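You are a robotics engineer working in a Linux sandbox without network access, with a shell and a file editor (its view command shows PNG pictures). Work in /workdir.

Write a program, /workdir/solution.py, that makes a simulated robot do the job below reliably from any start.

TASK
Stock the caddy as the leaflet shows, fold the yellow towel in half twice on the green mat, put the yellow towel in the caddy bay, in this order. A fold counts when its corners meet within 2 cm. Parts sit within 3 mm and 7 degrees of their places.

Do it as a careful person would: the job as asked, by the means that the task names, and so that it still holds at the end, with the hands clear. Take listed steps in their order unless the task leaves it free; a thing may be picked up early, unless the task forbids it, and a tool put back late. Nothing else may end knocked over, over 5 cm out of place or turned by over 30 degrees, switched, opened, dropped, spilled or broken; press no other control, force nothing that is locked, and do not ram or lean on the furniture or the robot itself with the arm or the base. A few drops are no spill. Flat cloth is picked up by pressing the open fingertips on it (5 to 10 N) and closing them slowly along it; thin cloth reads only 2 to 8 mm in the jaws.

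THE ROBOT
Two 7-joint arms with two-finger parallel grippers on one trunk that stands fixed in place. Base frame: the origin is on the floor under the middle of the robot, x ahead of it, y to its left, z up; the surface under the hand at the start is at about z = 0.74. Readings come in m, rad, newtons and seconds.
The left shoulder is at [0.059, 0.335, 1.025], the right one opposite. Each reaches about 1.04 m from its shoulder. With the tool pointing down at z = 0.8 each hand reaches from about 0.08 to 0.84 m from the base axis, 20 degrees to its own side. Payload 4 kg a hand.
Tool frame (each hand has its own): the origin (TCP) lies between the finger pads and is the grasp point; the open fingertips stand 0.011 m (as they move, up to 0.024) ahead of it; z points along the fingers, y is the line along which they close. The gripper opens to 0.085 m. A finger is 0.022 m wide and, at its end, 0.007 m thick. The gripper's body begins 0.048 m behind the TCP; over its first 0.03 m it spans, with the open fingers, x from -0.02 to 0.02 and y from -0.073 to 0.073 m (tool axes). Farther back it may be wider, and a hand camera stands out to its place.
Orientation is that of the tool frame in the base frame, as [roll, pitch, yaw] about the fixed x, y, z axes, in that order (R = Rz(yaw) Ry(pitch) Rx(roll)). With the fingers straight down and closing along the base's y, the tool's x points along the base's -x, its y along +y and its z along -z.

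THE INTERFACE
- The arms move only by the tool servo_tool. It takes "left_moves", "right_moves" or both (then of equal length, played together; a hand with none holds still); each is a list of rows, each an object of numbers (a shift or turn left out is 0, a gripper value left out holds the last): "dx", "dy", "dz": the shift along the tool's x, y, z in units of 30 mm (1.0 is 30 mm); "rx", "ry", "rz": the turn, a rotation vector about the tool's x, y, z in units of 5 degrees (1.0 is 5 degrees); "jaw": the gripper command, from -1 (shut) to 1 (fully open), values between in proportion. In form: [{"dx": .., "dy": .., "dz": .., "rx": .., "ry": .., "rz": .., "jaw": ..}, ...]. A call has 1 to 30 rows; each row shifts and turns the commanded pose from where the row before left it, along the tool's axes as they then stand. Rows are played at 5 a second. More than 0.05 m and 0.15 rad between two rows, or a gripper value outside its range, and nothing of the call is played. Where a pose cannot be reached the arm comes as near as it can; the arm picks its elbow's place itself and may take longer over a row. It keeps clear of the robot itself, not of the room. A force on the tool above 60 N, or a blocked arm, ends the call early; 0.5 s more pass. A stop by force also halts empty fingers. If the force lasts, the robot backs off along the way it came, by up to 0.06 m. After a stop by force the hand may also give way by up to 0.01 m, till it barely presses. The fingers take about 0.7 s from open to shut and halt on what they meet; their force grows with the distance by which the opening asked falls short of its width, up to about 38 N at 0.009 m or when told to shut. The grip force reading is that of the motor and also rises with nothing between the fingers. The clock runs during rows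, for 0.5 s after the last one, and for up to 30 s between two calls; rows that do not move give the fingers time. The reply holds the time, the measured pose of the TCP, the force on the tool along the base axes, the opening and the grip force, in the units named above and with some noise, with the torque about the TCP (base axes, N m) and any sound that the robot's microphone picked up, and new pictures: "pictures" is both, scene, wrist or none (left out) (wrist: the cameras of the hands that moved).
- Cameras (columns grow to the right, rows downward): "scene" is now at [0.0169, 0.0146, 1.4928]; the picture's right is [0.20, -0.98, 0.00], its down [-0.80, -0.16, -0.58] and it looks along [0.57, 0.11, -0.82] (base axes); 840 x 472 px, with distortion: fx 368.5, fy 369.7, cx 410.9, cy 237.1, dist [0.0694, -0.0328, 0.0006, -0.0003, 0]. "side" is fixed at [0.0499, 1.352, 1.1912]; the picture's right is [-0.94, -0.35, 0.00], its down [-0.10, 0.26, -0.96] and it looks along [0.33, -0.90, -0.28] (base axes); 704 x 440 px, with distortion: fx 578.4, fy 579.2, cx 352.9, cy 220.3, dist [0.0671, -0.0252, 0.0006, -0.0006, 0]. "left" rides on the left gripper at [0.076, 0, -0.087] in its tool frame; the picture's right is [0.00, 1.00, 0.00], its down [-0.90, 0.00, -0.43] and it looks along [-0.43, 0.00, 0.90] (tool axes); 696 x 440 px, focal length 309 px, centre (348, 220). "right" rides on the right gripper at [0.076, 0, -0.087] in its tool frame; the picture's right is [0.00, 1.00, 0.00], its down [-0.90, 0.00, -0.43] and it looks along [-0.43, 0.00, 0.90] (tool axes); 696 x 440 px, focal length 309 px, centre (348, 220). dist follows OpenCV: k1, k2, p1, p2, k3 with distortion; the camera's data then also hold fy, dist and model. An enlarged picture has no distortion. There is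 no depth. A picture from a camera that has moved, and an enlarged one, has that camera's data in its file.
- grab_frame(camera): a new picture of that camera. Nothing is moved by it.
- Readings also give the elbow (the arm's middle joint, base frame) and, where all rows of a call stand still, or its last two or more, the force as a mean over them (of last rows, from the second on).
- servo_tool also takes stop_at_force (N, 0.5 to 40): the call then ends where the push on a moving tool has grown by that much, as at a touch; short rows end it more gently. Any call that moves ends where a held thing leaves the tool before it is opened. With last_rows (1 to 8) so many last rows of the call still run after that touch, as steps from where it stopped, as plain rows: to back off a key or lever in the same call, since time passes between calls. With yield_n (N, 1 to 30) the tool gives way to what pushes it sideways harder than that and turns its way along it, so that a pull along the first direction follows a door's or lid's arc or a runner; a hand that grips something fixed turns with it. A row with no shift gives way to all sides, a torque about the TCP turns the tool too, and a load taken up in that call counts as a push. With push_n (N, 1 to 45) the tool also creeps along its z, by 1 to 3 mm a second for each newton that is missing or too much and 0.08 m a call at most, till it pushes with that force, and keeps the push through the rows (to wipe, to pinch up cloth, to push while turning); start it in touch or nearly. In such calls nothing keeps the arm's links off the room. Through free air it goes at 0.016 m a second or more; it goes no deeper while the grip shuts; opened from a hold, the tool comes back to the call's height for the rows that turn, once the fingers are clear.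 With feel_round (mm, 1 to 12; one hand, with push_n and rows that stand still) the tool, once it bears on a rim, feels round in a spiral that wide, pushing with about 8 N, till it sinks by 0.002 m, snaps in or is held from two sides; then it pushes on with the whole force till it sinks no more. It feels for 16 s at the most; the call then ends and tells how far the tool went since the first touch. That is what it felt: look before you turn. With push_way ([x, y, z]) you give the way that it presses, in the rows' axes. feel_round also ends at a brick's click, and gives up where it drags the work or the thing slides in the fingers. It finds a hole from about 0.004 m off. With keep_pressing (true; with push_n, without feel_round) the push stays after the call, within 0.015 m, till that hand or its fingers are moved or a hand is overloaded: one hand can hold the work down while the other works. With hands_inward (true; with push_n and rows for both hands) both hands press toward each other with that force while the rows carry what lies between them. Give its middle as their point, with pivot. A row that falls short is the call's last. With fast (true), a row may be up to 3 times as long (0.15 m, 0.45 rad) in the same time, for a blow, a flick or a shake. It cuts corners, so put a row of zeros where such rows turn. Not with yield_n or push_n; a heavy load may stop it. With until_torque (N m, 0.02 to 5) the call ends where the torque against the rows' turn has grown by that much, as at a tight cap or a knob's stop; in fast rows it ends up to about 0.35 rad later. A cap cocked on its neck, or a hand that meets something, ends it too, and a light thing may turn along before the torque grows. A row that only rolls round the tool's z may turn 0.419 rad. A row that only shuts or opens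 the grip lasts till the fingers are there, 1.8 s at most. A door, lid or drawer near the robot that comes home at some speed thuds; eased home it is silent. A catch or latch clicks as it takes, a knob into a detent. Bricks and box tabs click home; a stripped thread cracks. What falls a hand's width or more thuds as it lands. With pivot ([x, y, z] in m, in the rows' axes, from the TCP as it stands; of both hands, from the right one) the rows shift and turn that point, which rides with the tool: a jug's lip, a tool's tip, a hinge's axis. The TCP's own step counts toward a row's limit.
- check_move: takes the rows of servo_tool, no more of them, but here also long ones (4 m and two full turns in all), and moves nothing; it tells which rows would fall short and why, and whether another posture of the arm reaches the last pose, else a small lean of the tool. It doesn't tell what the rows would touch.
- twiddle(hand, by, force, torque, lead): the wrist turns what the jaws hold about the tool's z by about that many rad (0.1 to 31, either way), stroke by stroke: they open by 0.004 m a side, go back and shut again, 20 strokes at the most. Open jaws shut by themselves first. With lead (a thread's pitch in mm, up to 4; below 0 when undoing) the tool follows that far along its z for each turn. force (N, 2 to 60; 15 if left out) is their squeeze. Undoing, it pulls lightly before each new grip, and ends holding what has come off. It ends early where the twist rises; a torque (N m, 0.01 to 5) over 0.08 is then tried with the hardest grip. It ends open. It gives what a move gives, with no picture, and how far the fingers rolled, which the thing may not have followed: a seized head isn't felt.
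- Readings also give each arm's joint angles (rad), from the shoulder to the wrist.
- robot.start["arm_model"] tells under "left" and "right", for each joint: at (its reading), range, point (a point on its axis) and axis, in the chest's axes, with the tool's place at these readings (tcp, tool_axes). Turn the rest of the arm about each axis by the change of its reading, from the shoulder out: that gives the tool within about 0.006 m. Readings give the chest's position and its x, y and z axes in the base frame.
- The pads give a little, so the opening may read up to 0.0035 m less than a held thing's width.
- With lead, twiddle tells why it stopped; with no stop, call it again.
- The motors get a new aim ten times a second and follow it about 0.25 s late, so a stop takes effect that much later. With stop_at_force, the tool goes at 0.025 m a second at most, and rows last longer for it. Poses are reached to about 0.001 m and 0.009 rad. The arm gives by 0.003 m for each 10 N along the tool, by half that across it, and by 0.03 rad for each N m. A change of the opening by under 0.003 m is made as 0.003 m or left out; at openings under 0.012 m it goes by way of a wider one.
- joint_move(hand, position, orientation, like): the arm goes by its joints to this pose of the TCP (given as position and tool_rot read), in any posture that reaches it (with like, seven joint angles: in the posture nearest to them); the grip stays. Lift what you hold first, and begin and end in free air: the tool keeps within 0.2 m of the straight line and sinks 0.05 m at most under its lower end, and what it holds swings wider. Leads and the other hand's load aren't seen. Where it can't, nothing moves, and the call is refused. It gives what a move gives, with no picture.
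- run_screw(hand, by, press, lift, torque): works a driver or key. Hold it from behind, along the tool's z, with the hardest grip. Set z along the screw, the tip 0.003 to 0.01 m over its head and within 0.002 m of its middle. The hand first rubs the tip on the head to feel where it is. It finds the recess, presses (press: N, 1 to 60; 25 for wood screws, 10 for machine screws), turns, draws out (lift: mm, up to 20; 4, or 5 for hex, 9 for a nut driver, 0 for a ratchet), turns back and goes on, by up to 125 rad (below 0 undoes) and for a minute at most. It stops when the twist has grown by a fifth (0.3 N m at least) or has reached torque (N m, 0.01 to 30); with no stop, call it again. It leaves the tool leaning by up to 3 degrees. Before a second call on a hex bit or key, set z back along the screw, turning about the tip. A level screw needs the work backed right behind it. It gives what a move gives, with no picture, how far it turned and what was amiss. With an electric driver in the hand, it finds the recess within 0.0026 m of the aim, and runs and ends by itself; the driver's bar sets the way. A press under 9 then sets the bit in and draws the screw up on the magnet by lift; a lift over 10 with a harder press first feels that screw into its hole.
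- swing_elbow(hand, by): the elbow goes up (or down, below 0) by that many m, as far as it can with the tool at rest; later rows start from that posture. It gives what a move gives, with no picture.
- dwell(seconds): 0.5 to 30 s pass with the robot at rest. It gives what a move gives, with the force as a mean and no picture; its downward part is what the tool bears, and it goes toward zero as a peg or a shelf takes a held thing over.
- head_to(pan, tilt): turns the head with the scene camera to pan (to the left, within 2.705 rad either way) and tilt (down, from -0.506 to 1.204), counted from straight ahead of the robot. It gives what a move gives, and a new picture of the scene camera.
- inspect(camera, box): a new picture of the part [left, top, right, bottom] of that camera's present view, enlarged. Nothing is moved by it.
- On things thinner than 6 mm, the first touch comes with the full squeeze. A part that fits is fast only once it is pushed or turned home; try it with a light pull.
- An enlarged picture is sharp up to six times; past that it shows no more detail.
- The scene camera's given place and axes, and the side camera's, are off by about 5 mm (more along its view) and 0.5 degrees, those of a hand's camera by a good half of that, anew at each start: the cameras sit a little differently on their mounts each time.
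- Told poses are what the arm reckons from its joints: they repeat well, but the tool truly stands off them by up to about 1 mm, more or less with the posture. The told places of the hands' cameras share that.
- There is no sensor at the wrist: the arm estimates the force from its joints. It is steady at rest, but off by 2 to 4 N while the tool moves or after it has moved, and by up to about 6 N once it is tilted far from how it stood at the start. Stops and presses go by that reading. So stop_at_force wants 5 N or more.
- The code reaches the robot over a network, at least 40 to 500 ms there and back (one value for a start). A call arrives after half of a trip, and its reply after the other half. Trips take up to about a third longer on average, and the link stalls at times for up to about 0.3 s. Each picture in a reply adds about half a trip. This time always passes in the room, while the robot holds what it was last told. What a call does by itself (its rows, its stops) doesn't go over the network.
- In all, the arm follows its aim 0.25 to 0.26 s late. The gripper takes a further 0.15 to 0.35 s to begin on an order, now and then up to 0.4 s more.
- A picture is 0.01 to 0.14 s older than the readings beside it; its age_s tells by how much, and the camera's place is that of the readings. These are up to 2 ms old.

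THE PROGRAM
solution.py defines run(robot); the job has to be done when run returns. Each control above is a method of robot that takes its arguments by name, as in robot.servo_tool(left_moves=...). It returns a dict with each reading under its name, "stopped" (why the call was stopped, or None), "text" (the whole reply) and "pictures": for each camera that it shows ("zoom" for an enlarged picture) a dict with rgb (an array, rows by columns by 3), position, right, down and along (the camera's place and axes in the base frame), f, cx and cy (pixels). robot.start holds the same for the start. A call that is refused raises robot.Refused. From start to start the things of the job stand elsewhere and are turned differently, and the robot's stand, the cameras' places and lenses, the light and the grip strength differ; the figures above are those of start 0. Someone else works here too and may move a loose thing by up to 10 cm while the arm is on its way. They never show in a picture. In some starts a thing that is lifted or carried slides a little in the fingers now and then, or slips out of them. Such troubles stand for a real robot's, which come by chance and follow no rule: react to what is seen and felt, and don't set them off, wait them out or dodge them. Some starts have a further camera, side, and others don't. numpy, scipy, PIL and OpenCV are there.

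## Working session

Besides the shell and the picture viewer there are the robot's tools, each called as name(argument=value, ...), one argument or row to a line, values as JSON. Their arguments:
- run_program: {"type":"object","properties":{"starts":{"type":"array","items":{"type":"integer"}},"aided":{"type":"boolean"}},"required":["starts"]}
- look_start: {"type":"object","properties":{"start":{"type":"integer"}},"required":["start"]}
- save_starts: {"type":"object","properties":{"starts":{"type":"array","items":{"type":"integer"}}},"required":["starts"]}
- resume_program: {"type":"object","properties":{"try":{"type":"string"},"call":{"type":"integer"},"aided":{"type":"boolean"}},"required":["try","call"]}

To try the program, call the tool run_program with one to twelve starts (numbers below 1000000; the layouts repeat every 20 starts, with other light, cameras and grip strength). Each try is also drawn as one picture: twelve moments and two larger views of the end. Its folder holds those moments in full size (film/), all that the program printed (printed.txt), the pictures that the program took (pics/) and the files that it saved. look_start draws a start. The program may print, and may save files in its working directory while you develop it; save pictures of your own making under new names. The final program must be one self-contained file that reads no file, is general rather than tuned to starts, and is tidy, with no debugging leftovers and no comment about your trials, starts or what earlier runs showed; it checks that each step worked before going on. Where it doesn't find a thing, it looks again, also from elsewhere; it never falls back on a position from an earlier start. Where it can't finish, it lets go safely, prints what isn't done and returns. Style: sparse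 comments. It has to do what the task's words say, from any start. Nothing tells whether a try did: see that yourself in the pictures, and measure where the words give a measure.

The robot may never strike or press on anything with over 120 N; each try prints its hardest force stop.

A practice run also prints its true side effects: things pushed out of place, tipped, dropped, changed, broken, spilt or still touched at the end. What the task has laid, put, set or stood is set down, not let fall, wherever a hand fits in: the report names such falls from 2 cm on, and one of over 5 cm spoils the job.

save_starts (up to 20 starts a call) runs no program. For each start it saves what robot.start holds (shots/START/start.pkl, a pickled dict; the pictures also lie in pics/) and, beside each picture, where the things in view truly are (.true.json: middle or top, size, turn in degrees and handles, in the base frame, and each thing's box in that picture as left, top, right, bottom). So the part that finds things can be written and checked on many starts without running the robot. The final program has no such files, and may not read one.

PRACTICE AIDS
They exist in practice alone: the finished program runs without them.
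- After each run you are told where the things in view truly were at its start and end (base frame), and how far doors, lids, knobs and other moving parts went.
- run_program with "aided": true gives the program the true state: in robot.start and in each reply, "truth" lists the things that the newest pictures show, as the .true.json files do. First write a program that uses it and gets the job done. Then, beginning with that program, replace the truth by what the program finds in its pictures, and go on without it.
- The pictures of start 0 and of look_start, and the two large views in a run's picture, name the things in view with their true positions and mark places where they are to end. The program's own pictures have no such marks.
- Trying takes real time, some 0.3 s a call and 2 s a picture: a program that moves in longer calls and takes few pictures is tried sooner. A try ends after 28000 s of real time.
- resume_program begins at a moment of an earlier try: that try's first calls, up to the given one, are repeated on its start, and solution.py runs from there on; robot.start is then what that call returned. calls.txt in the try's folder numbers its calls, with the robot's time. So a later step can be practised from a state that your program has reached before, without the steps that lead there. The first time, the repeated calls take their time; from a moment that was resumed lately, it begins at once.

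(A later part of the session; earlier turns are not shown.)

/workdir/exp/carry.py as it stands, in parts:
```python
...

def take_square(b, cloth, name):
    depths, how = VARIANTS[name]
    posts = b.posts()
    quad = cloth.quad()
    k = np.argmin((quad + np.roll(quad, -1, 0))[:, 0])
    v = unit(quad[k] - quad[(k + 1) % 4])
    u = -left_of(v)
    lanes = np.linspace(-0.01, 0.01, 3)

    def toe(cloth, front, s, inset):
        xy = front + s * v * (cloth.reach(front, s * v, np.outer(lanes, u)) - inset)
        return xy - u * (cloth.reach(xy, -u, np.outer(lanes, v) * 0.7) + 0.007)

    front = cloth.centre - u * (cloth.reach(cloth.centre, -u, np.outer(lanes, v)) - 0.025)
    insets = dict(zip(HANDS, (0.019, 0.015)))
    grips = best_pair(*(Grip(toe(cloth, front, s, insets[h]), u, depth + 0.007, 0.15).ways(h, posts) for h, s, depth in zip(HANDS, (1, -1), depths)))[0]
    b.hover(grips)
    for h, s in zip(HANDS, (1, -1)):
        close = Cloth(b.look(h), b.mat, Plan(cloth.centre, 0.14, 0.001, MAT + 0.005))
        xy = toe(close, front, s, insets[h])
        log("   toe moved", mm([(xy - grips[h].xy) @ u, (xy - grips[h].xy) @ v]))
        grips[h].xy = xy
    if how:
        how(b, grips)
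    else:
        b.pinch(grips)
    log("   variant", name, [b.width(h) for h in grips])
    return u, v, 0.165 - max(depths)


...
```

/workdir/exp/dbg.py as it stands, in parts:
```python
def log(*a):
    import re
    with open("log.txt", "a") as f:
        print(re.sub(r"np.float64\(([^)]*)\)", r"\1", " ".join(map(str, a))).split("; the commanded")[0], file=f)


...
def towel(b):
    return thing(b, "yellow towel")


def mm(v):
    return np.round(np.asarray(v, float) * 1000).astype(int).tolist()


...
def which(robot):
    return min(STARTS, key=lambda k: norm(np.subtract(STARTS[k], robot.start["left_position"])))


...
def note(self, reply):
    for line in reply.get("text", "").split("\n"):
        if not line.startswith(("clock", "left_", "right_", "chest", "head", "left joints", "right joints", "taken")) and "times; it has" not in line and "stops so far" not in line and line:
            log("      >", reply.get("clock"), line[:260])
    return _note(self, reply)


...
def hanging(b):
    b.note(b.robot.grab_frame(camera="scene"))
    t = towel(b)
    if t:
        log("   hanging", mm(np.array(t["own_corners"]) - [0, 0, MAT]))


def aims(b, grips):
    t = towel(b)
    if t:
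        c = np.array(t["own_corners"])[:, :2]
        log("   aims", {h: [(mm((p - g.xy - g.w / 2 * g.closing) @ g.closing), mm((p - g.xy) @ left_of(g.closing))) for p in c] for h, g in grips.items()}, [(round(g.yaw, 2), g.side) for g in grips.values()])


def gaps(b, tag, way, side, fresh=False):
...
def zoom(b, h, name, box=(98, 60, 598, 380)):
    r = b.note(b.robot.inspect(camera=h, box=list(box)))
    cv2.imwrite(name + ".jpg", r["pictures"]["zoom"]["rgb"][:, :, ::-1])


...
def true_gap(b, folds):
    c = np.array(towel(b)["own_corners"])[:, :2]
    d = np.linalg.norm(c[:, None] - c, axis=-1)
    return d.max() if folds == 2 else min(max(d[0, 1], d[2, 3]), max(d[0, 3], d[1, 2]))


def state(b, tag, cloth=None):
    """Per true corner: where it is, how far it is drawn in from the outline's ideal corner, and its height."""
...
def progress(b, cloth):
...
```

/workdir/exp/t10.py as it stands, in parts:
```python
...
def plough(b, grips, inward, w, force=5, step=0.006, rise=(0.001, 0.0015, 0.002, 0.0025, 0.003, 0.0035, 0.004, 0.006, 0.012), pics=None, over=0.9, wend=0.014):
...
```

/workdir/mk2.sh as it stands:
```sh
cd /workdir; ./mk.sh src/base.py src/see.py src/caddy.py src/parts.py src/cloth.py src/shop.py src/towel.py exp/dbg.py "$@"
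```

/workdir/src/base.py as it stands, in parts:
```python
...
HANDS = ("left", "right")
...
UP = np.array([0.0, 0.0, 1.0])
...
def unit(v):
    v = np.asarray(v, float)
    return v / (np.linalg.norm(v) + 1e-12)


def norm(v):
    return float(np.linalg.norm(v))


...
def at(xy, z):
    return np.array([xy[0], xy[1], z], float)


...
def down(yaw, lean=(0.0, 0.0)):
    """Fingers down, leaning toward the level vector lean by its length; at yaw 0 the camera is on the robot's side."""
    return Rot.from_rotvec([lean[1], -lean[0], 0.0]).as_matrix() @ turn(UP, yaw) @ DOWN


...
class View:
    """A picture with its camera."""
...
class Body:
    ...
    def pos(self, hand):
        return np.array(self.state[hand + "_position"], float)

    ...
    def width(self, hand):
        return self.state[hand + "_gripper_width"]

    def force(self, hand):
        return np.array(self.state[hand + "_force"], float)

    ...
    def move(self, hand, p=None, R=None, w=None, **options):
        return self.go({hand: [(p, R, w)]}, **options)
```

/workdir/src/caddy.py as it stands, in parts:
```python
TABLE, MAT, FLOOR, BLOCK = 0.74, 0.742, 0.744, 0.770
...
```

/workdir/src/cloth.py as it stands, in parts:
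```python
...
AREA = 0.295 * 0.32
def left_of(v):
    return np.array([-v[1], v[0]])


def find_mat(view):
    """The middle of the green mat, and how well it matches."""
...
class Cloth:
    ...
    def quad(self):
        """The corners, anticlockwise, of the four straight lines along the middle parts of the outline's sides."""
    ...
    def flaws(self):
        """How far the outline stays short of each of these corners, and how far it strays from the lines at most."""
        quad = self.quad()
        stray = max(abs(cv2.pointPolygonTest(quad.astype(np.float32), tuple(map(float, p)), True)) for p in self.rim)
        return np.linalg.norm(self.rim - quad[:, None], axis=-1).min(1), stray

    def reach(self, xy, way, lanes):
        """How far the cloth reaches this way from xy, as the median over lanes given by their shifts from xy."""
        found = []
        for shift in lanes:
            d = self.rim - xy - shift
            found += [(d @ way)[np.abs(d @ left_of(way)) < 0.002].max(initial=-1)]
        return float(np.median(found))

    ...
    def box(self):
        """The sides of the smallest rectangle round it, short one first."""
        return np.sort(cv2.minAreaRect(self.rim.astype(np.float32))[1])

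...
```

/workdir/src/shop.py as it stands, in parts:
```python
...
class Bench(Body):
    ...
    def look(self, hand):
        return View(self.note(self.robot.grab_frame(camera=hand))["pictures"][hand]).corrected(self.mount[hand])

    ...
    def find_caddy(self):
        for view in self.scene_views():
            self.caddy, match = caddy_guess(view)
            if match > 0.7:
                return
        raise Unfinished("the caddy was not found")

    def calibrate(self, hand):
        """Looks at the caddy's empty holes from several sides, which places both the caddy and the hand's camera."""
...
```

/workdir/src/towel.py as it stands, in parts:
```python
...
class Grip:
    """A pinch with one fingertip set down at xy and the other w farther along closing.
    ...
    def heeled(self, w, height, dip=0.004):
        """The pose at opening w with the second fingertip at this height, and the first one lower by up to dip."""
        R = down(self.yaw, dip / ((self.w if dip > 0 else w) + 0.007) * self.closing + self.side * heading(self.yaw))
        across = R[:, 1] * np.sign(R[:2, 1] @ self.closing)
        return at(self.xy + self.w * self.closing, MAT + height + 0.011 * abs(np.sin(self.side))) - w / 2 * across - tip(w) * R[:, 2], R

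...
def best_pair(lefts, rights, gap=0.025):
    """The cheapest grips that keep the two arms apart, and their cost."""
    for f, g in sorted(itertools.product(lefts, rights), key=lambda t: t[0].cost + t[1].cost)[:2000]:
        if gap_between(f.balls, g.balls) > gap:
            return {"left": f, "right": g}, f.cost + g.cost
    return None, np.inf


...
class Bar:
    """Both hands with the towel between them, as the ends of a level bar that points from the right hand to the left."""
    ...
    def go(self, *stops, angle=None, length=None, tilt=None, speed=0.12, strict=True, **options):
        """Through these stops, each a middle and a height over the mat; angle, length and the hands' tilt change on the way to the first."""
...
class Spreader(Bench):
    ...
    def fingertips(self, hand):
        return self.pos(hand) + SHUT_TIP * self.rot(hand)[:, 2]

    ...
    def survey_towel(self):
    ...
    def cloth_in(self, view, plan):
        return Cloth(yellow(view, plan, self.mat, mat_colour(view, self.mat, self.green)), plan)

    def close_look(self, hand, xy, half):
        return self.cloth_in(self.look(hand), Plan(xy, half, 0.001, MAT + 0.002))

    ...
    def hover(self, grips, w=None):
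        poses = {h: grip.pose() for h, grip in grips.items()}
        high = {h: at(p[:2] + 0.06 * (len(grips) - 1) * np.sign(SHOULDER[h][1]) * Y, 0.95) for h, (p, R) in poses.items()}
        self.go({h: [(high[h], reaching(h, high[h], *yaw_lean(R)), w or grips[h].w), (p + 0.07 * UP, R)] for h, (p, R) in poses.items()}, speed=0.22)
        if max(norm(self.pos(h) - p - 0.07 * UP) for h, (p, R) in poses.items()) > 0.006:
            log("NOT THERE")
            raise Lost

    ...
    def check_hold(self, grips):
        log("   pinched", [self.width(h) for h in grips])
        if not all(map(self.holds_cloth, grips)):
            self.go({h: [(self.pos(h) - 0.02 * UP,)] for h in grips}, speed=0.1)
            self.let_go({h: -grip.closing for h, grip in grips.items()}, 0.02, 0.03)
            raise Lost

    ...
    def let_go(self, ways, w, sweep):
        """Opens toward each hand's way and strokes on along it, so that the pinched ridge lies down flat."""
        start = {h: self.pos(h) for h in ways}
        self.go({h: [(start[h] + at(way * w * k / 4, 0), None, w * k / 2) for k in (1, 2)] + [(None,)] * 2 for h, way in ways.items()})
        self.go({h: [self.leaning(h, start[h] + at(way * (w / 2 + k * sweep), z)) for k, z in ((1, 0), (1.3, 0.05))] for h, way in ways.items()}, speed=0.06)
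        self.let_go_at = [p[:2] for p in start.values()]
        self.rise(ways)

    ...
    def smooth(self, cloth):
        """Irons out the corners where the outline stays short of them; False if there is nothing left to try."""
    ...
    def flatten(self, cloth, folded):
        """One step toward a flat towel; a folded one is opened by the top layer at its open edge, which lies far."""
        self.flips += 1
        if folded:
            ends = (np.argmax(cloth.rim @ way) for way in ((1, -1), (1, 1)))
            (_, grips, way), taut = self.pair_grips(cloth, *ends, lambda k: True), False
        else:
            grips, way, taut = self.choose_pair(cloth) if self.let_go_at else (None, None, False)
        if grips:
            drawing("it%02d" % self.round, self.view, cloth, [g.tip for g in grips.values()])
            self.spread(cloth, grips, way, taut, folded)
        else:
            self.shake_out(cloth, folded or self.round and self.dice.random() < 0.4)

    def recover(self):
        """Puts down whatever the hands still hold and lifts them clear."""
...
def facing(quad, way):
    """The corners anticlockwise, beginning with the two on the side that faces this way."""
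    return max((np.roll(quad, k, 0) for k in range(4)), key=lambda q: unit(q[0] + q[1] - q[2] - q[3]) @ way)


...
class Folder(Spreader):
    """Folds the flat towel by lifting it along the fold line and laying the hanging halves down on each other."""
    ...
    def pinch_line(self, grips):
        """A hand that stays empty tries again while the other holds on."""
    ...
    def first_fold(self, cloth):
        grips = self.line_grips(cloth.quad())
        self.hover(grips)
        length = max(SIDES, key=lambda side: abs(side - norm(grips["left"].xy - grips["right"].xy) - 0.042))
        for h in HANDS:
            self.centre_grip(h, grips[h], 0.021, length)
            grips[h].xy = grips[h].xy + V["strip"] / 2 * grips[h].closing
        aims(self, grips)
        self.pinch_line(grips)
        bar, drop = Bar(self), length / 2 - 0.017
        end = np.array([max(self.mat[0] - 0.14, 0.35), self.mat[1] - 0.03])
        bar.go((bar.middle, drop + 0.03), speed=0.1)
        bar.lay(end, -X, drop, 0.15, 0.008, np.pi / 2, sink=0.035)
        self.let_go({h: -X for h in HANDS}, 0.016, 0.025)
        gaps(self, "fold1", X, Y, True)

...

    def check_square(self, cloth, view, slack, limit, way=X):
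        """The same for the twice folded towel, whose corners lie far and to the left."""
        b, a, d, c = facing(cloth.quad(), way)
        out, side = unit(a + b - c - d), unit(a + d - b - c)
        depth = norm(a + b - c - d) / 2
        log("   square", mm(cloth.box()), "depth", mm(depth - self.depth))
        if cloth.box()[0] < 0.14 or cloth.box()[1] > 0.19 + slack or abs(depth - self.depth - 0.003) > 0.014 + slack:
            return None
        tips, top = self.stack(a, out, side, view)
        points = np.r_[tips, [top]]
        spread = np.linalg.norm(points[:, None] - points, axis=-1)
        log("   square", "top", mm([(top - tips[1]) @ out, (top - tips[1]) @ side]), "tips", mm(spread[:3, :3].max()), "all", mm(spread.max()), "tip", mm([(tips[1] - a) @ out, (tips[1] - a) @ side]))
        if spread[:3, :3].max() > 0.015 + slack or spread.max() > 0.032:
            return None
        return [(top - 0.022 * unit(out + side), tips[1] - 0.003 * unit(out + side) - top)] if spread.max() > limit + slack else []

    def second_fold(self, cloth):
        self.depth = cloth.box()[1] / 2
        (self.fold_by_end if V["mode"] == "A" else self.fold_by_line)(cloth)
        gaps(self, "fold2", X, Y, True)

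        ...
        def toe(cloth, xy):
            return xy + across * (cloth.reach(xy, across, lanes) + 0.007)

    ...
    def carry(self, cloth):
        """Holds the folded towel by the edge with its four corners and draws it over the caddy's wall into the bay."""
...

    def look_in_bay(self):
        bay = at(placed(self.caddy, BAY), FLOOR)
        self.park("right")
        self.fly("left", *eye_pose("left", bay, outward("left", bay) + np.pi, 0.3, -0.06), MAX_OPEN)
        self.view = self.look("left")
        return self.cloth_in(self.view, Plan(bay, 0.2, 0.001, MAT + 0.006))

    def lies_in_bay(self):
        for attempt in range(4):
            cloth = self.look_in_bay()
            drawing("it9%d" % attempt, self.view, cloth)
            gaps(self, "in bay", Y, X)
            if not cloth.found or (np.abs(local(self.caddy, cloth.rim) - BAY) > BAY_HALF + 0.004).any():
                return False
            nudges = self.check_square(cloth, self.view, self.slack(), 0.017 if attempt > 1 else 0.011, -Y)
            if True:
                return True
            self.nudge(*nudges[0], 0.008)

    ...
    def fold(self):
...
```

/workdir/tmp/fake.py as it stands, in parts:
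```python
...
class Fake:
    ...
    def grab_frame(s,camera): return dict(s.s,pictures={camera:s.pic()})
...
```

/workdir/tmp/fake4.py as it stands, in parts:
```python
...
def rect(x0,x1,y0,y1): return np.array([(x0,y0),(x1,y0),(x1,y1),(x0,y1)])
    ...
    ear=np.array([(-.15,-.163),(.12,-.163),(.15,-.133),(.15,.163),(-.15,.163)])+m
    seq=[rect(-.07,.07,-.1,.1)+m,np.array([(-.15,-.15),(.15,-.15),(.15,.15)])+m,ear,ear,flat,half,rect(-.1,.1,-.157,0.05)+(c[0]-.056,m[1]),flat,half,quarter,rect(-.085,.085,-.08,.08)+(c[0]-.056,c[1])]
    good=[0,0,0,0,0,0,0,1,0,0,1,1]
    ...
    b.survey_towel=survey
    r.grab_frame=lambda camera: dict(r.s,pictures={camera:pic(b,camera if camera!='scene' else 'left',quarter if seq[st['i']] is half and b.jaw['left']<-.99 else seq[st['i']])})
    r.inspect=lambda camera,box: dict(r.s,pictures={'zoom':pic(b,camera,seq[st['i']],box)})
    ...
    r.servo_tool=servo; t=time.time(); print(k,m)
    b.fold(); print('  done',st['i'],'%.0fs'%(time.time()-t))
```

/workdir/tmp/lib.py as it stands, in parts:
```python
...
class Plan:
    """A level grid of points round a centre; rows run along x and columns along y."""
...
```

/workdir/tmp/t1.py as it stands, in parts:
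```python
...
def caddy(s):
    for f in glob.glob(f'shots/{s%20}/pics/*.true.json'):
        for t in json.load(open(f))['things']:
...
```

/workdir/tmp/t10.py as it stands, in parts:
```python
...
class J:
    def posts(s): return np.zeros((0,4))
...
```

View /workdir/tmp/m.png

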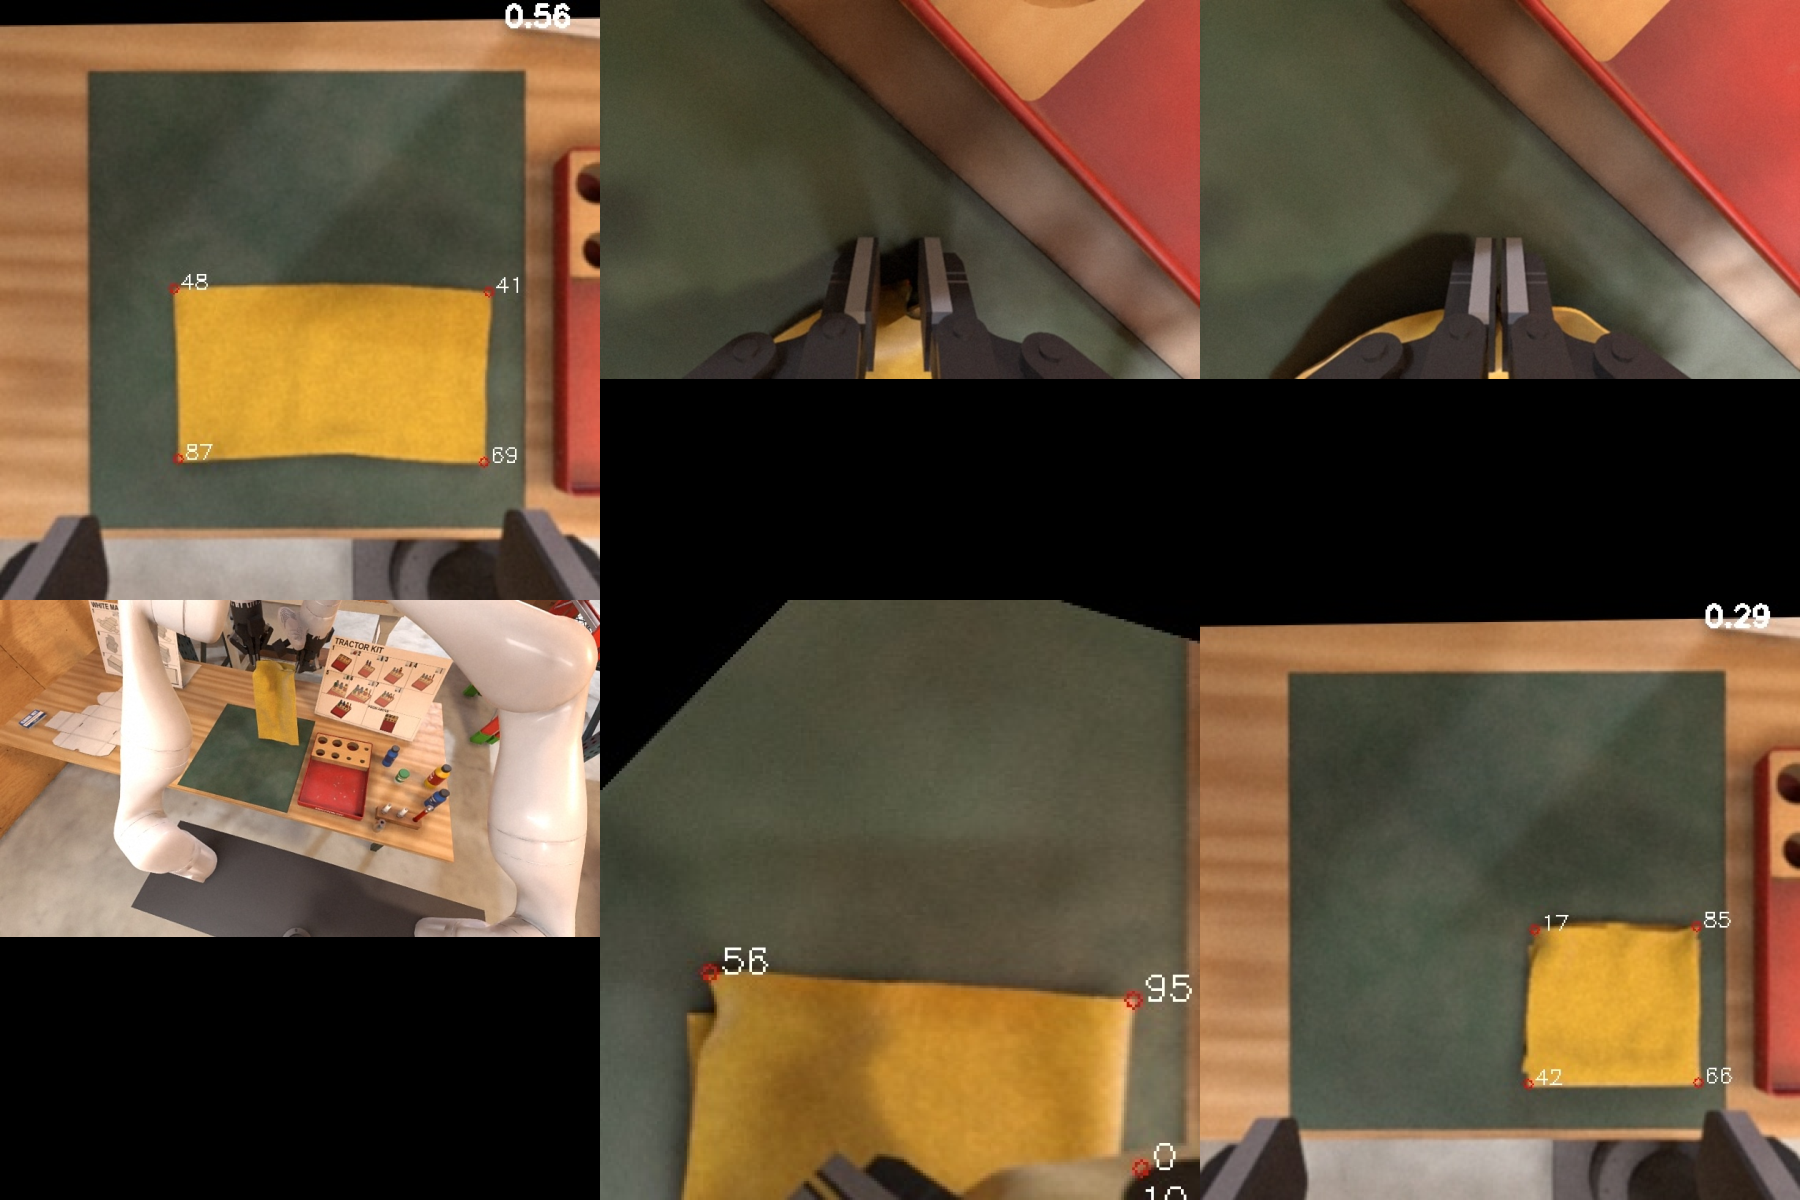

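```bash
cd /workdir && for d in runs/0{60,61,62,63,64,66,67,68,70,71,72,73,74,75,77}_start* runs/065_start* runs/069_start* runs/076_start* runs/078_start*; do if grep -q "gaps \(clamped\|in bay\|bay\)" $d/log.txt 2>/dev/null; then echo "## $(basename $d)"; grep -B6 -A6 "gaps clamped" $d/log.txt | grep -E "gaps|pinched" | cut -c1-130; fi; done | head -120; grep -E "pinched" runs/070_start7/log.txt
```

```text
## 066_start5
## 067_start7
## 068_start7
## 077_start7
## 065_start10
## 065_start11
## 065_start2
## 065_start5
## 065_start7
## 065_start9
## 069_start11
## 069_start2
## 069_start4
## 076_start12
## 076_start16
## 078_start0
   pinched [0.0087, 0.0029]
   gaps clamped max 17 [(1, [0, 0, 5]), (3, [-5, -13, 5]), (0, [4, 1, 7]), (2, [-3, 0, 13])]
   gaps over max 17 [(1, [0, 0, 4]), (3, [-5, -14, 5]), (0, [4, 0, 7]), (2, [-7, -3, 14])]
   gaps down max 23 [(3, [0, 0, 7]), (1, [5, 21, 9]), (0, [8, 21, 11]), (2, [-4, 14, 14])]
   gaps in bay max 23 [(3, [0, 0, 7]), (1, [5, 21, 9]), (0, [8, 21, 11]), (2, [-3, 13, 14])]
## 078_start2
   pinched [0.0088, 0.0024]
   gaps clamped max 18 [(1, [0, 0, 1]), (0, [5, -1, 6]), (3, [0, -2, 7]), (2, [-6, -1, 18])]
   gaps over max 16 [(1, [0, 0, 1]), (0, [5, 0, 6]), (3, [-1, -3, 7]), (2, [-7, -1, 15])]
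   gaps down max 21 [(1, [0, 0, 3]), (0, [4, -1, 10]), (3, [3, -11, 10]), (2, [-6, -10, 21])]
   gaps in bay max 22 [(1, [0, 0, 3]), (0, [5, -1, 10]), (3, [4, -11, 10]), (2, [-5, -10, 22])]
   gaps end max 22 [(1, [0, 0, 3]), (0, [-1, 5, 10]), (3, [-11, 4, 10]), (2, [-10, -5, 22])]
## 078_start6
   pinched [0.004, 0.0032]
   gaps clamped max 18 [(2, [0, 0, 1]), (3, [6, -3, 4]), (0, [1, -1, 6]), (1, [-8, -2, 15])]
   gaps over max 15 [(2, [0, 0, 1]), (3, [2, 1, 3]), (0, [-4, 2, 4]), (1, [-10, 0, 12])]
   gaps down max 20 [(2, [0, 0, 3]), (3, [1, 0, 6]), (0, [-1, 1, 7]), (1, [-12, -2, 19])]
   gaps in bay max 20 [(2, [0, 0, 3]), (3, [2, 0, 6]), (0, [-1, 1, 7]), (1, [-11, -2, 19])]
   gaps end max 20 [(2, [0, 0, 3]), (3, [0, 2, 6]), (0, [1, -1, 7]), (1, [-2, -11, 19])]
## 078_start8
   pinched [0.0033, 0.0033]
   gaps clamped max 25 [(1, [0, 0, 1]), (0, [23, -1, 4]), (3, [18, -14, 10]), (2, [18, -6, 12])]
   gaps over max 21 [(1, [0, 0, 1]), (0, [19, 0, 3]), (3, [13, -13, 11]), (2, [9, -2, 14])]
   gaps down max 25 [(1, [0, 0, 3]), (0, [17, 0, 13]), (3, [15, -16, 15]), (2, [9, -9, 18])]
   gaps in bay max 25 [(1, [0, 0, 3]), (0, [18, 0, 12]), (3, [16, -16, 14]), (2, [11, -8, 18])]
   gaps end max 25 [(1, [0, 0, 3]), (0, [0, 18, 12]), (3, [-16, 16, 14]), (2, [-8, 11, 18])]
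   pinched [0.0021, 0.0021]
   pinched [0.0021, 0.0021]
```

```bash
cd /workdir && python3 - <<'EOF'
import re
s=open('src/towel.py').read()
def cut(a,b):
    i=s.index(a); j=s.index(b,i); return i,j
s=s.replace("R = down(self.yaw, dip / ((self.w if dip > 0 else w) + 0.007) * self.closing","R = down(self.yaw, dip / (w + 0.007) * self.closing")
old=open('towel_v078.py.bak').read()
oc=old[old.index("    def take_square"):old.index("    def look_in_bay")]
i,j=cut("    def second_fold","    def look_in_bay")
s=s[:i]+'''    def plough(self, cloth, xy, out, side, slant):
        """A grip at the corner near xy that closes against out, turned toward the corner's middle line by slant."""
        closing = -unit(out + slant * side)
        return Grip(cloth.corner(xy, out, side) - 0.011 * (1 - slant) * side - 0.005 * closing, closing, V["w"], 0.1)

    def second_fold(self, cloth):
        """Takes both layers at the right end and lays them over on the left end."""
        a, b, c, d = facing(cloth.quad(), -Y)
        out = unit(a + b - c - d)
        ends, sides = {"left": b, "right": a}, {"left": left_of(out), "right": -left_of(out)}
        slants = {"left": V["slant"], "right": 0}
        grips, _ = best_pair(*(self.plough(cloth, ends[h], out, sides[h], slants[h]).ways(h, self.posts(), side_cost=k) for h, k in zip(HANDS, (10.0, 1.0))))
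        if not grips:
            raise Lost
        log("   ploughs", [(round(g.yaw, 2), g.side) for g in grips.values()])
        self.hover(grips)
        for h, grip in grips.items():
            close = self.close_look(h, ends[h], 0.08)
            if not close.found or norm(close.corner(ends[h], out, sides[h]) - ends[h]) > 0.025:
                raise Lost
            grip.xy = self.plough(close, ends[h], out, sides[h], slants[h]).xy
        aims(self, grips)
        self.clamp(grips, 20, V["dip"])
        hanging(self)
        zoom(self, "left", "zh%02d" % self.round)
        corner = cloth.corner(c, -out, sides["left"])
        bar = Bar(self)
        start, self.depth = bar.middle, cloth.box()[1] / 2
        inset = (cloth.corner(b, out, sides["left"]) - self.fingertips("left")[:2]) @ sides["left"]
        end = corner + V["short"] * out - (inset + bar.length / 2) * sides["left"]
        radius = self.depth - 0.03
        arc = [((start + end) / 2 + np.cos(t) * (start - end) / 2, 0.015 + 0.85 * radius * np.sin(t)) for t in np.radians((30, 60, 90, 120, 150, 170))]
        bar.go(*arc, (end, 0.009), speed=0.09)
        gaps(self, "laid", Y, X, True)
        zoom(self, "left", "zl%02d" % self.round)
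        self.let_go({h: -out for h in HANDS}, 0.016, V["sweep"])
        gaps(self, "fold2", Y, X, True)

    def clamp(self, grips, lift=12, dip=0.004):
        """The inner fingertip holds the layers down while the outer one ploughs in under their edge."""
        self.go({h: [g.heeled(g.w, z, dip) for z in (0.035, 0.009)] for h, g in grips.items()}, speed=0.1)
        self.go({h: [(*g.heeled(g.w, 0.009, dip), g.w)] * 5 for h, g in grips.items()}, push_n=6)
        rest = {h: self.pos(h)[2] - g.heeled(g.w, 0, dip)[0][2] for h, g in grips.items()}
        paths = {h: [(*g.heeled(w, rest[h], dip), w) for w in np.linspace(g.w, 0.014, 6)[1:]] for h, g in grips.items()}
        self.go(paths, push_n=6)
        log("   rest", [(round(1000 * rest[h], 1), round(1000 * (self.pos(h)[2] - g.heeled(0.014, 0, dip)[0][2]), 1), round(self.force(h)[2], 1)) for h, g in grips.items()])
        steps = ((0, 0.5), (2, 1), (4, 1.5), (4, 1.5), (4, 2), (4, 2), (4, lift / 2), (4, lift))
        self.go({h: [(self.pos(h) + at(k * g.closing, z) / 1000, None, 0.0) for k, z in steps] for h, g in grips.items()})
        self.check_hold(grips)

'''+oc+s[j:]
s=s.replace("limit, way=X):","limit, way=Y):").replace("b, a, d, c = facing(cloth.quad(), way)","a, b, c, d = facing(cloth.quad(), way)").replace("0.017 if attempt > 1 else 0.011, -Y)","0.017 if attempt > 1 else 0.011)")
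s=s.replace("for way in ((1, -1), (1, 1)))","for way in (((1, -1), (1, 1)) if folded == 1 else ((1, 1), (-1, 1))))")
s=s.replace("self.mat[1] - 0.03])","self.mat[1] - 0.035])")
open('src/towel.py','w').write(s)
print(oc)
EOF
cat > exp/g1.py <<'EOF'


V = dict(strip=0, w=0.032, short=0.014, sweep=0.03, slant=0, dip=0.0034)
DIPS = (0.0026, 0.0034, 0.0042, 0.005)


def trial(b, cloth, kind, dip, n, y=0.0):
    a, c, _, _ = facing(cloth.quad(), X)
    along = unit(c - a)
    out = -left_of(along)

    def make(cl):
        if kind == "S":
            xy = (a + c) / 2 + y * along
            return Grip(xy + out * (cl.reach(xy, out, np.outer(np.linspace(-0.008, 0.008, 3), along)) + 0.005), -out, 0.036, 0.1)
        return b.plough(cl, c, along, out, int(kind == "D"))

    ways = make(cloth).ways("left", b.posts(), side_cost=10.0)
    g = min(ways, key=lambda w: w.cost)
    b.hover({"left": g})
    g.xy = make(b.close_look("left", g.xy, 0.09)).xy
    before = np.array(towel(b)["own_corners"])
    log("TRIAL", kind, dip, g.side)
    try:
        b.clamp({"left": g}, 24, dip)
    except Lost:
        log("RESULT", kind, dip, "empty")
        return
    zoom(b, "left", "tr%d" % n, (198, 160, 498, 350))
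    b.note(b.robot.grab_frame(camera="scene"))
    now = np.array(towel(b)["own_corners"])
    near = sorted(np.argsort(np.linalg.norm(before[:, :2] - c, axis=1))[:2], key=lambda i: before[i, 2])
    log("RESULT", kind, dip, "w", b.width("left"), "stagger", mm((before[near[1]] - before[near[0]])[:2] @ -g.closing), "z", mm(now[near, 2] - MAT))
    b.move("left", b.pos("left") - 0.021 * UP, speed=0.08)
    b.let_go({"left": -g.closing}, 0.016, 0.025)


def run(robot):
    k = which(robot)
    V.update(slant=k % 2, dip=DIPS[1 + k // 2 % 2], short=(0.014, 0.02)[k % 2])
    b = Folder(robot)
    view = View(robot.start["pictures"]["scene"])
    b.find_caddy()
    guess = b.caddy
    for h in HANDS:
        b.calibrate(h)
    b.mat = find_mat(view)[0] + (b.caddy - guess)[:2]
    log("cal", [b.mount[h].round(5).tolist() for h in HANDS], b.caddy.round(4).tolist(), b.mat.round(4).tolist())
    log("V", V)
    b.stocked = list(range(8))
    b.dice, b.let_go_at, b.laid, b.ironed = np.random.default_rng(0), [], X, []
    b.folds = b.flips = b.tries = b.unfoldings = b.refusals = 0
    for b.round in range(30):
        cloth = b.survey_towel()
        progress(b, cloth)
        if b.state["clock"] > 270:
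            return
        (short, stray), share = cloth.flaws(), cloth.area / AREA
        try:
            if share > 0.97 and short.max() < 0.016 and stray < 0.018:
                b.first_fold(cloth)
                break
            if not (share > 0.92 and b.smooth(cloth)):
                b.flatten(cloth, False)
        except Lost:
            b.recover()
    b.folds = 1
    b.round += 1
    cloth = b.survey_towel()
    progress(b, cloth)
    log("HALF at", b.state["clock"])
    if k % 3 == 0 or True:
        for n, y in enumerate((-0.05, 0.04)):
            trial(b, cloth, "S", DIPS[(k + 2 * n) % 4], n, y)
    if k >= 6:
        for n in (2, 3, 4):
            trial(b, b.survey_towel(), "DE"[(k + n) % 2], DIPS[(k // 2 + n) % 4], n)
    try:
        b.round += 1
        cloth = b.survey_towel()
        progress(b, cloth)
        b.second_fold(cloth)
        b.round += 1
        b.folds = 2
        cloth = b.survey_towel()
        progress(b, cloth)
        b.check_square(cloth, b.view, 0.1, 1)
        if true_gap(b, 2) < 0.035:
            b.carry(cloth)
            b.lies_in_bay()
    except Lost:
        log("LOST2")
EOF
```

```text
    def take_square(self, cloth):
        """Grips the folded towel near both ends of its closed edge, which faces the caddy."""
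        quad, lanes = cloth.quad(), np.linspace(-0.01, 0.01, 3)
        k = np.argmin((quad + np.roll(quad, -1, 0))[:, 1])
        along = unit(quad[(k + 1) % 4] - quad[k])
        inward = left_of(along)
        front = cloth.centre - (cloth.reach(cloth.centre, -inward, np.outer(lanes, along)) - 0.025) * inward

        def toe(cloth, hand):
            side, inset = (along, 0.021) if hand == "left" else (-along, 0.017)
            xy = front + side * (cloth.reach(front, side, np.outer(lanes, inward)) - inset)
            return xy - inward * (cloth.reach(xy, -inward, np.outer(0.7 * lanes, along)) + 0.007)

        grips, _ = best_pair(*(Grip(toe(cloth, h), inward, w, 0.15).ways(h, self.posts(), 0.6) for h, w in zip(HANDS, (0.037, 0.035))))
        if not grips:
            raise Lost
        log("   clamp", [(round(g.yaw, 2), g.side) for g in grips.values()])
        self.hover(grips)
        for h, grip in grips.items():
            close = self.cloth_in(self.look(h), Plan(cloth.centre, 0.14, 0.001, MAT + 0.005))
            if not close.found or norm(toe(close, h) - grip.xy) > 0.02:
                raise Lost
            log("   toe moved", mm([(toe(close, h) - grip.xy) @ inward, (toe(close, h) - grip.xy) @ along]))
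            grip.xy = toe(close, h)
        self.clamp(grips)

    def carry(self, cloth):
        """Draws the folded towel over the caddy's wall into the bay; its tail never hangs free, which would shift the layers."""
        self.take_square(cloth)
        gaps(self, "clamped", Y, X, True)
        zoom(self, "left", "zc%02d" % self.round)
        bar = Bar(self)
        stops = [(placed(self.caddy, BAY + (-0.002, y)), height) for y, height in ((0.19, 0.045), (0.14, 0.072), (0.09, 0.075), (0.0, 0.055), (-0.055, 0.016))]
        bar.go(*stops[:3], angle=self.caddy[2], speed=0.07)
        gaps(self, "over", Y, X, True)
        bar.go(*stops[3:], speed=0.07)
        gaps(self, "down", Y, X, True)
        self.let_go({h: -left_of(heading(self.caddy[2])) for h in HANDS}, 0.02, 0.0)
```

```bash
cd /workdir && ./mk2.sh exp/g1.py && python3 - <<'EOF'
import re
f=open('tmp/fake4.py').read()
f=re.sub(r"    half=.*\n","    half=rect(-.015,.155,-.185,.115)+(max(m[0]-.14,.35),m[1])\n",f)
f=re.sub(r"    quarter=.*\n","    quarter=rect(-.015,.155,-.04,.115)+(max(m[0]-.14,.35),m[1])\n",f)
f=re.sub(r"    S.V=.*\n","",f)
f=f.replace("quarter if seq[st['i']] is half and b.jaw['left']<-.99 else seq[st['i']]","seq[st['i']]")
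f=f.replace("rect(-.1,.1,-.157,0.05)+(c[0]-.056,m[1])","rect(-.015,.185,-.04,.155)+(max(m[0]-.14,.35),m[1])")
open('tmp/fake4.py','w').write(f)
g=f.replace("    b.fold();","""    b.dice, b.let_go_at, b.laid, b.ironed, b.round = np.random.default_rng(0), [], S.X, [], 0
    b.folds = b.flips = b.tries = b.unfoldings = b.refusals = 0
    seq[:]=[flat,half,quarter,seq[-1]]; S.V.update(slant=k%2)
    b.first_fold(b.survey_towel()); cl=b.survey_towel()
    for n,t in enumerate('SDE'): S.trial(b,cl,t,.004,n,.04)
    b.second_fold(cl); cl=b.survey_towel(); b.check_square(cl,b.view,.1,1); b.carry(cl); b.lies_in_bay()
    0;""")
open('tmp/fake5.py','w').write(g)
EOF
rm -f tmp/f/log.txt; python3 tmp/fake5.py 10 5 7 0 2>&1 | cut -c1-150 | awk 'NR%3==1 || /done|^[0-9]|Error|File/' | head -50; grep -E "ploughs|TRIAL|clamp|NO |LOST|NOT" tmp/f/log.txt | cut -c1-200
```

```text
10 [0.45  0.285]
  File "/workdir/tmp/fake5.py", line 53, in <module>
  File "/workdir/solution.py", line 1544, in carry
  File "/workdir/solution.py", line 1531, in take_square
TRIAL S 0.004 0.0
TRIAL D 0.004 0.0
TRIAL E 0.004 0.0
   ploughs [(3.14, 0.0), (3.14, -0.15)]
```

```bash
cd /workdir && sed -i 's/max(self.mat\[0\] - 0.14, 0.35)/max(self.mat[0] - 0.14, 0.42)/' src/towel.py && sed -i 's/max(m\[0\]-.14,.35)/max(m[0]-.14,.42)/g' tmp/fake4.py tmp/fake5.py && ./mk2.sh exp/g1.py; rm -f tmp/f/log.txt; python3 tmp/fake5.py 10 5 7 0 2>&1 | cut -c1-150 | awk 'NR%3==1 || /done|^[0-9]|Error|File/' | head -50; grep -E "ploughs|clamp |NO |LOST|NOT" tmp/f/log.txt | cut -c1-200
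```

```text
10 [0.45  0.285]
  File "/workdir/tmp/fake5.py", line 54, in <module>
    0; print('  done',st['i'],'%.0fs'%(time.time()-t))
TypeError: unsupported operand type(s) for -: 'float' and 'str'
   ploughs [(3.14, 0.15), (3.14, -0.15)]
   clamp [(3.15, 0.05), (3.15, -0.2)]
```

```bash
cd /workdir && sed -i "s/for n,t in enumerate('SDE'): S.trial(b,cl,t,/for n,u in enumerate('SDE'): S.trial(b,cl,u,/" tmp/fake5.py; rm -f tmp/f/log.txt; python3 tmp/fake5.py 10 5 7 0 2>&1 | cut -c1-150 | awk 'NR%3==1 || /done|^[0-9]|Error|File/' | head -50; grep -E "ploughs|clamp |NO |LOST|NOT" tmp/f/log.txt | cut -c1-200
```

```text
10 [0.45  0.285]
  done 3 3s
5 [0.5   0.135]
  done 3 3s
7 [0.5   0.335]
Traceback (most recent call last):
  File "/workdir/tmp/fake5.py", line 53, in <module>
  File "/workdir/solution.py", line 1544, in carry
  File "/workdir/solution.py", line 1531, in take_square
solution.Lost
   ploughs [(3.14, 0.15), (3.14, -0.15)]
   clamp [(3.15, 0.05), (3.15, -0.2)]
   ploughs [(3.93, 0.0), (3.14, -0.2)]
   clamp [(3.14, 0.0), (3.14, -0.3)]
   ploughs [(3.93, 0.0), (3.14, -0.15)]
```

```bash
cd /workdir && python3 - <<'EOF'
s=open('src/towel.py').read()
def cut(a,b):
    i=s.index(a); j=s.index(b,i); return i,j
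i,j=cut("        grips, _ = best_pair(*(Grip(toe(cloth, h), inward, w, 0.15)","    def carry")
s=s[:i]+'''        def top(cloth):
            return toe(cloth, "right") + 0.02 * inward - 0.006 * along

        grips, _ = best_pair(Grip(toe(cloth, "left"), inward, 0.034, 0.15).ways("left", self.posts(), 0.3), Grip(top(cloth), along, 0.036).ways("right", self.posts(), 0.3))
        if not grips:
            raise Lost
        log("   clamp", [(round(g.yaw, 2), g.side) for g in grips.values()])
        self.hover(grips)
        for h, grip in grips.items():
            close = self.cloth_in(self.look(h), Plan(cloth.centre, 0.14, 0.001, MAT + 0.005))
            xy = close.found and (toe(close, h) if h == "left" else top(close))
            if not close.found or norm(xy - grip.xy) > 0.02:
                raise Lost
            log("   toe moved", mm([(xy - grip.xy) @ inward, (xy - grip.xy) @ along]))
            grip.xy = xy
        self.clamp({"left": grips["left"]}, 4, 0.0055)
        self.pinch_line({"right": grips["right"]})

'''+s[j:]
open('src/towel.py','w').write(s)
EOF
./mk2.sh exp/g1.py; rm -f tmp/f/log.txt; python3 tmp/fake5.py 10 5 7 0 3 13 2>&1 | cut -c1-150 | awk 'NR%3==1 || /done|^[0-9]|Error|File/' | head -50; grep -E "ploughs|clamp |NO |LOST|NOT" tmp/f/log.txt | cut -c1-200
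```

```text
10 [0.45  0.285]
    2 gap 0.099 -0.001 roll 0.58 [557, 256, 773] [433, 247, 838]
    2 gap 0.094 -0.014 roll 0.58 [557, 258, 774] [433, 247, 838]
    2 gap 0.097 -0.011 roll 0.58 [557, 262, 775] [433, 247, 838]
    2 gap 0.097 -0.011 roll 0.58 [557, 262, 775] [433, 247, 838]
    2 gap 0.097 -0.006 roll 0.58 [557, 262, 777] [433, 248, 811]
  done 3 3s
5 [0.5   0.135]
    2 gap 0.139 -0.004 roll 0.71 [557, 108, 773] [433, 97, 838]
    2 gap 0.141 -0.001 roll 0.71 [557, 112, 775] [433, 97, 838]
    2 gap 0.141 -0.001 roll 0.71 [557, 112, 775] [433, 97, 838]
    2 gap 0.141 -0.0 roll 0.71 [557, 112, 777] [433, 98, 824]
  done 3 3s
7 [0.5   0.335]
    2 gap 0.135 -0.003 roll 0.52 [558, 306, 774] [433, 297, 838]
    2 gap 0.132 -0.017 roll 0.52 [558, 308, 774] [433, 297, 838]
    2 gap 0.134 -0.014 roll 0.52 [558, 312, 775] [433, 297, 838]
    2 gap 0.134 -0.014 roll 0.52 [558, 312, 776] [433, 297, 838]
    2 gap 0.134 0.003 roll 0.52 [558, 312, 778] [433, 297, 811]
  done 3 3s
0 [0.6   0.335]
    2 gap 0.144 0.001 roll 0.56 [598, 301, 786] [474, 297, 838]
    2 gap 0.139 -0.004 roll 0.56 [598, 301, 773] [474, 297, 838]
    2 gap 0.139 -0.004 roll 0.56 [598, 301, 773] [474, 297, 838]
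    2 gap 0.143 -0.013 roll 0.56 [598, 306, 774] [474, 297, 838]
    2 gap 0.143 -0.027 roll 0.56 [598, 308, 774] [474, 297, 838]
    2 gap 0.147 -0.024 roll 0.56 [598, 312, 775] [474, 297, 838]
    2 gap 0.147 -0.024 roll 0.56 [598, 312, 776] [474, 297, 838]
    2 gap 0.148 -0.007 roll 0.56 [598, 312, 778] [473, 297, 811]
  done 3 3s
3 [0.5   0.285]
    2 gap 0.141 -0.005 roll 0.57 [557, 257, 773] [433, 246, 838]
    2 gap 0.14 -0.012 roll 0.57 [557, 260, 774] [433, 246, 838]
    2 gap 0.141 -0.01 roll 0.57 [557, 262, 775] [433, 246, 838]
    2 gap 0.141 -0.01 roll 0.57 [557, 262, 777] [433, 246, 838]
    2 gap 0.141 -0.001 roll 0.57 [557, 262, 777] [434, 248, 798]
  done 3 3s
13 [0.6   0.285]
    2 gap 0.143 -0.004 roll 0.62 [598, 256, 774] [473, 246, 838]
    2 gap 0.144 -0.02 roll 0.62 [598, 258, 774] [473, 246, 838]
    2 gap 0.148 -0.016 roll 0.62 [598, 262, 775] [473, 246, 838]
    2 gap 0.148 -0.016 roll 0.62 [598, 262, 776] [473, 246, 838]
    2 gap 0.149 -0.002 roll 0.62 [598, 262, 778] [474, 247, 811]
  done 3 3s
   ploughs [(3.14, 0.15), (3.14, -0.15)]
   clamp [(3.15, 0.05), (-1.56, -0.45)]
   ploughs [(3.93, 0.0), (3.14, -0.2)]
   clamp [(3.14, 0.05), (-1.57, -0.45)]
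   ploughs [(3.93, 0.0), (3.14, -0.15)]
   clamp [(3.13, 0.1), (-1.59, -0.45)]
   ploughs [(3.14, 0.0), (3.14, -0.3)]
   clamp [(3.13, 0.1), (-1.59, -0.45)]
   ploughs [(3.93, 0.0), (3.14, -0.2)]
   clamp [(3.14, 0.05), (-1.57, -0.45)]
   ploughs [(3.93, 0.0), (3.14, -0.3)]
   clamp [(3.14, 0.1), (-1.57, -0.45)]
```

```bash
cd /workdir && python3 - <<'EOF'
s=open('src/towel.py').read()
s=s.replace('''        grips, _ = best_pair(Grip(toe(cloth, "left"), inward, 0.034, 0.15).ways("left", self.posts(), 0.3), Grip(top(cloth), along, 0.036).ways("right", self.posts(), 0.3))''','''        ways = Grip(toe(cloth, "left"), inward, 0.034, 0.22).ways("left", self.posts(), 0.3), Grip(top(cloth), along, 0.036).ways("right", self.posts(), 0.3)
        grips = best_pair(*ways, 0.03)[0] or best_pair(*ways, 0.01)[0]''')
open('src/towel.py','w').write(s)
EOF
./mk2.sh exp/g1.py; rm -f tmp/f/log.txt; python3 tmp/fake5.py 10 5 7 0 3 13 2>&1 | cut -c1-150 | awk 'NR%4==1 || /done|^[0-9]|Error|File/' | head -50; grep -E "clamp |NO |LOST|NOT" tmp/f/log.txt | cut -c1-200
```

```text
10 [0.45  0.285]
  done 3 3s
5 [0.5   0.135]
  done 3 3s
7 [0.5   0.335]
  done 3 3s
0 [0.6   0.335]
  done 3 3s
3 [0.5   0.285]
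  done 3 3s
13 [0.6   0.285]
  done 3 3s
   clamp [(3.15, 0.0), (-1.56, -0.6)]
   clamp [(3.14, 0.15), (-1.57, -0.45)]
   clamp [(3.13, 0.05), (-1.59, -0.6)]
   clamp [(3.13, 0.05), (-1.59, -0.6)]
   clamp [(3.14, 0.05), (-1.57, -0.6)]
   clamp [(3.14, 0.0), (-1.57, -0.6)]
```

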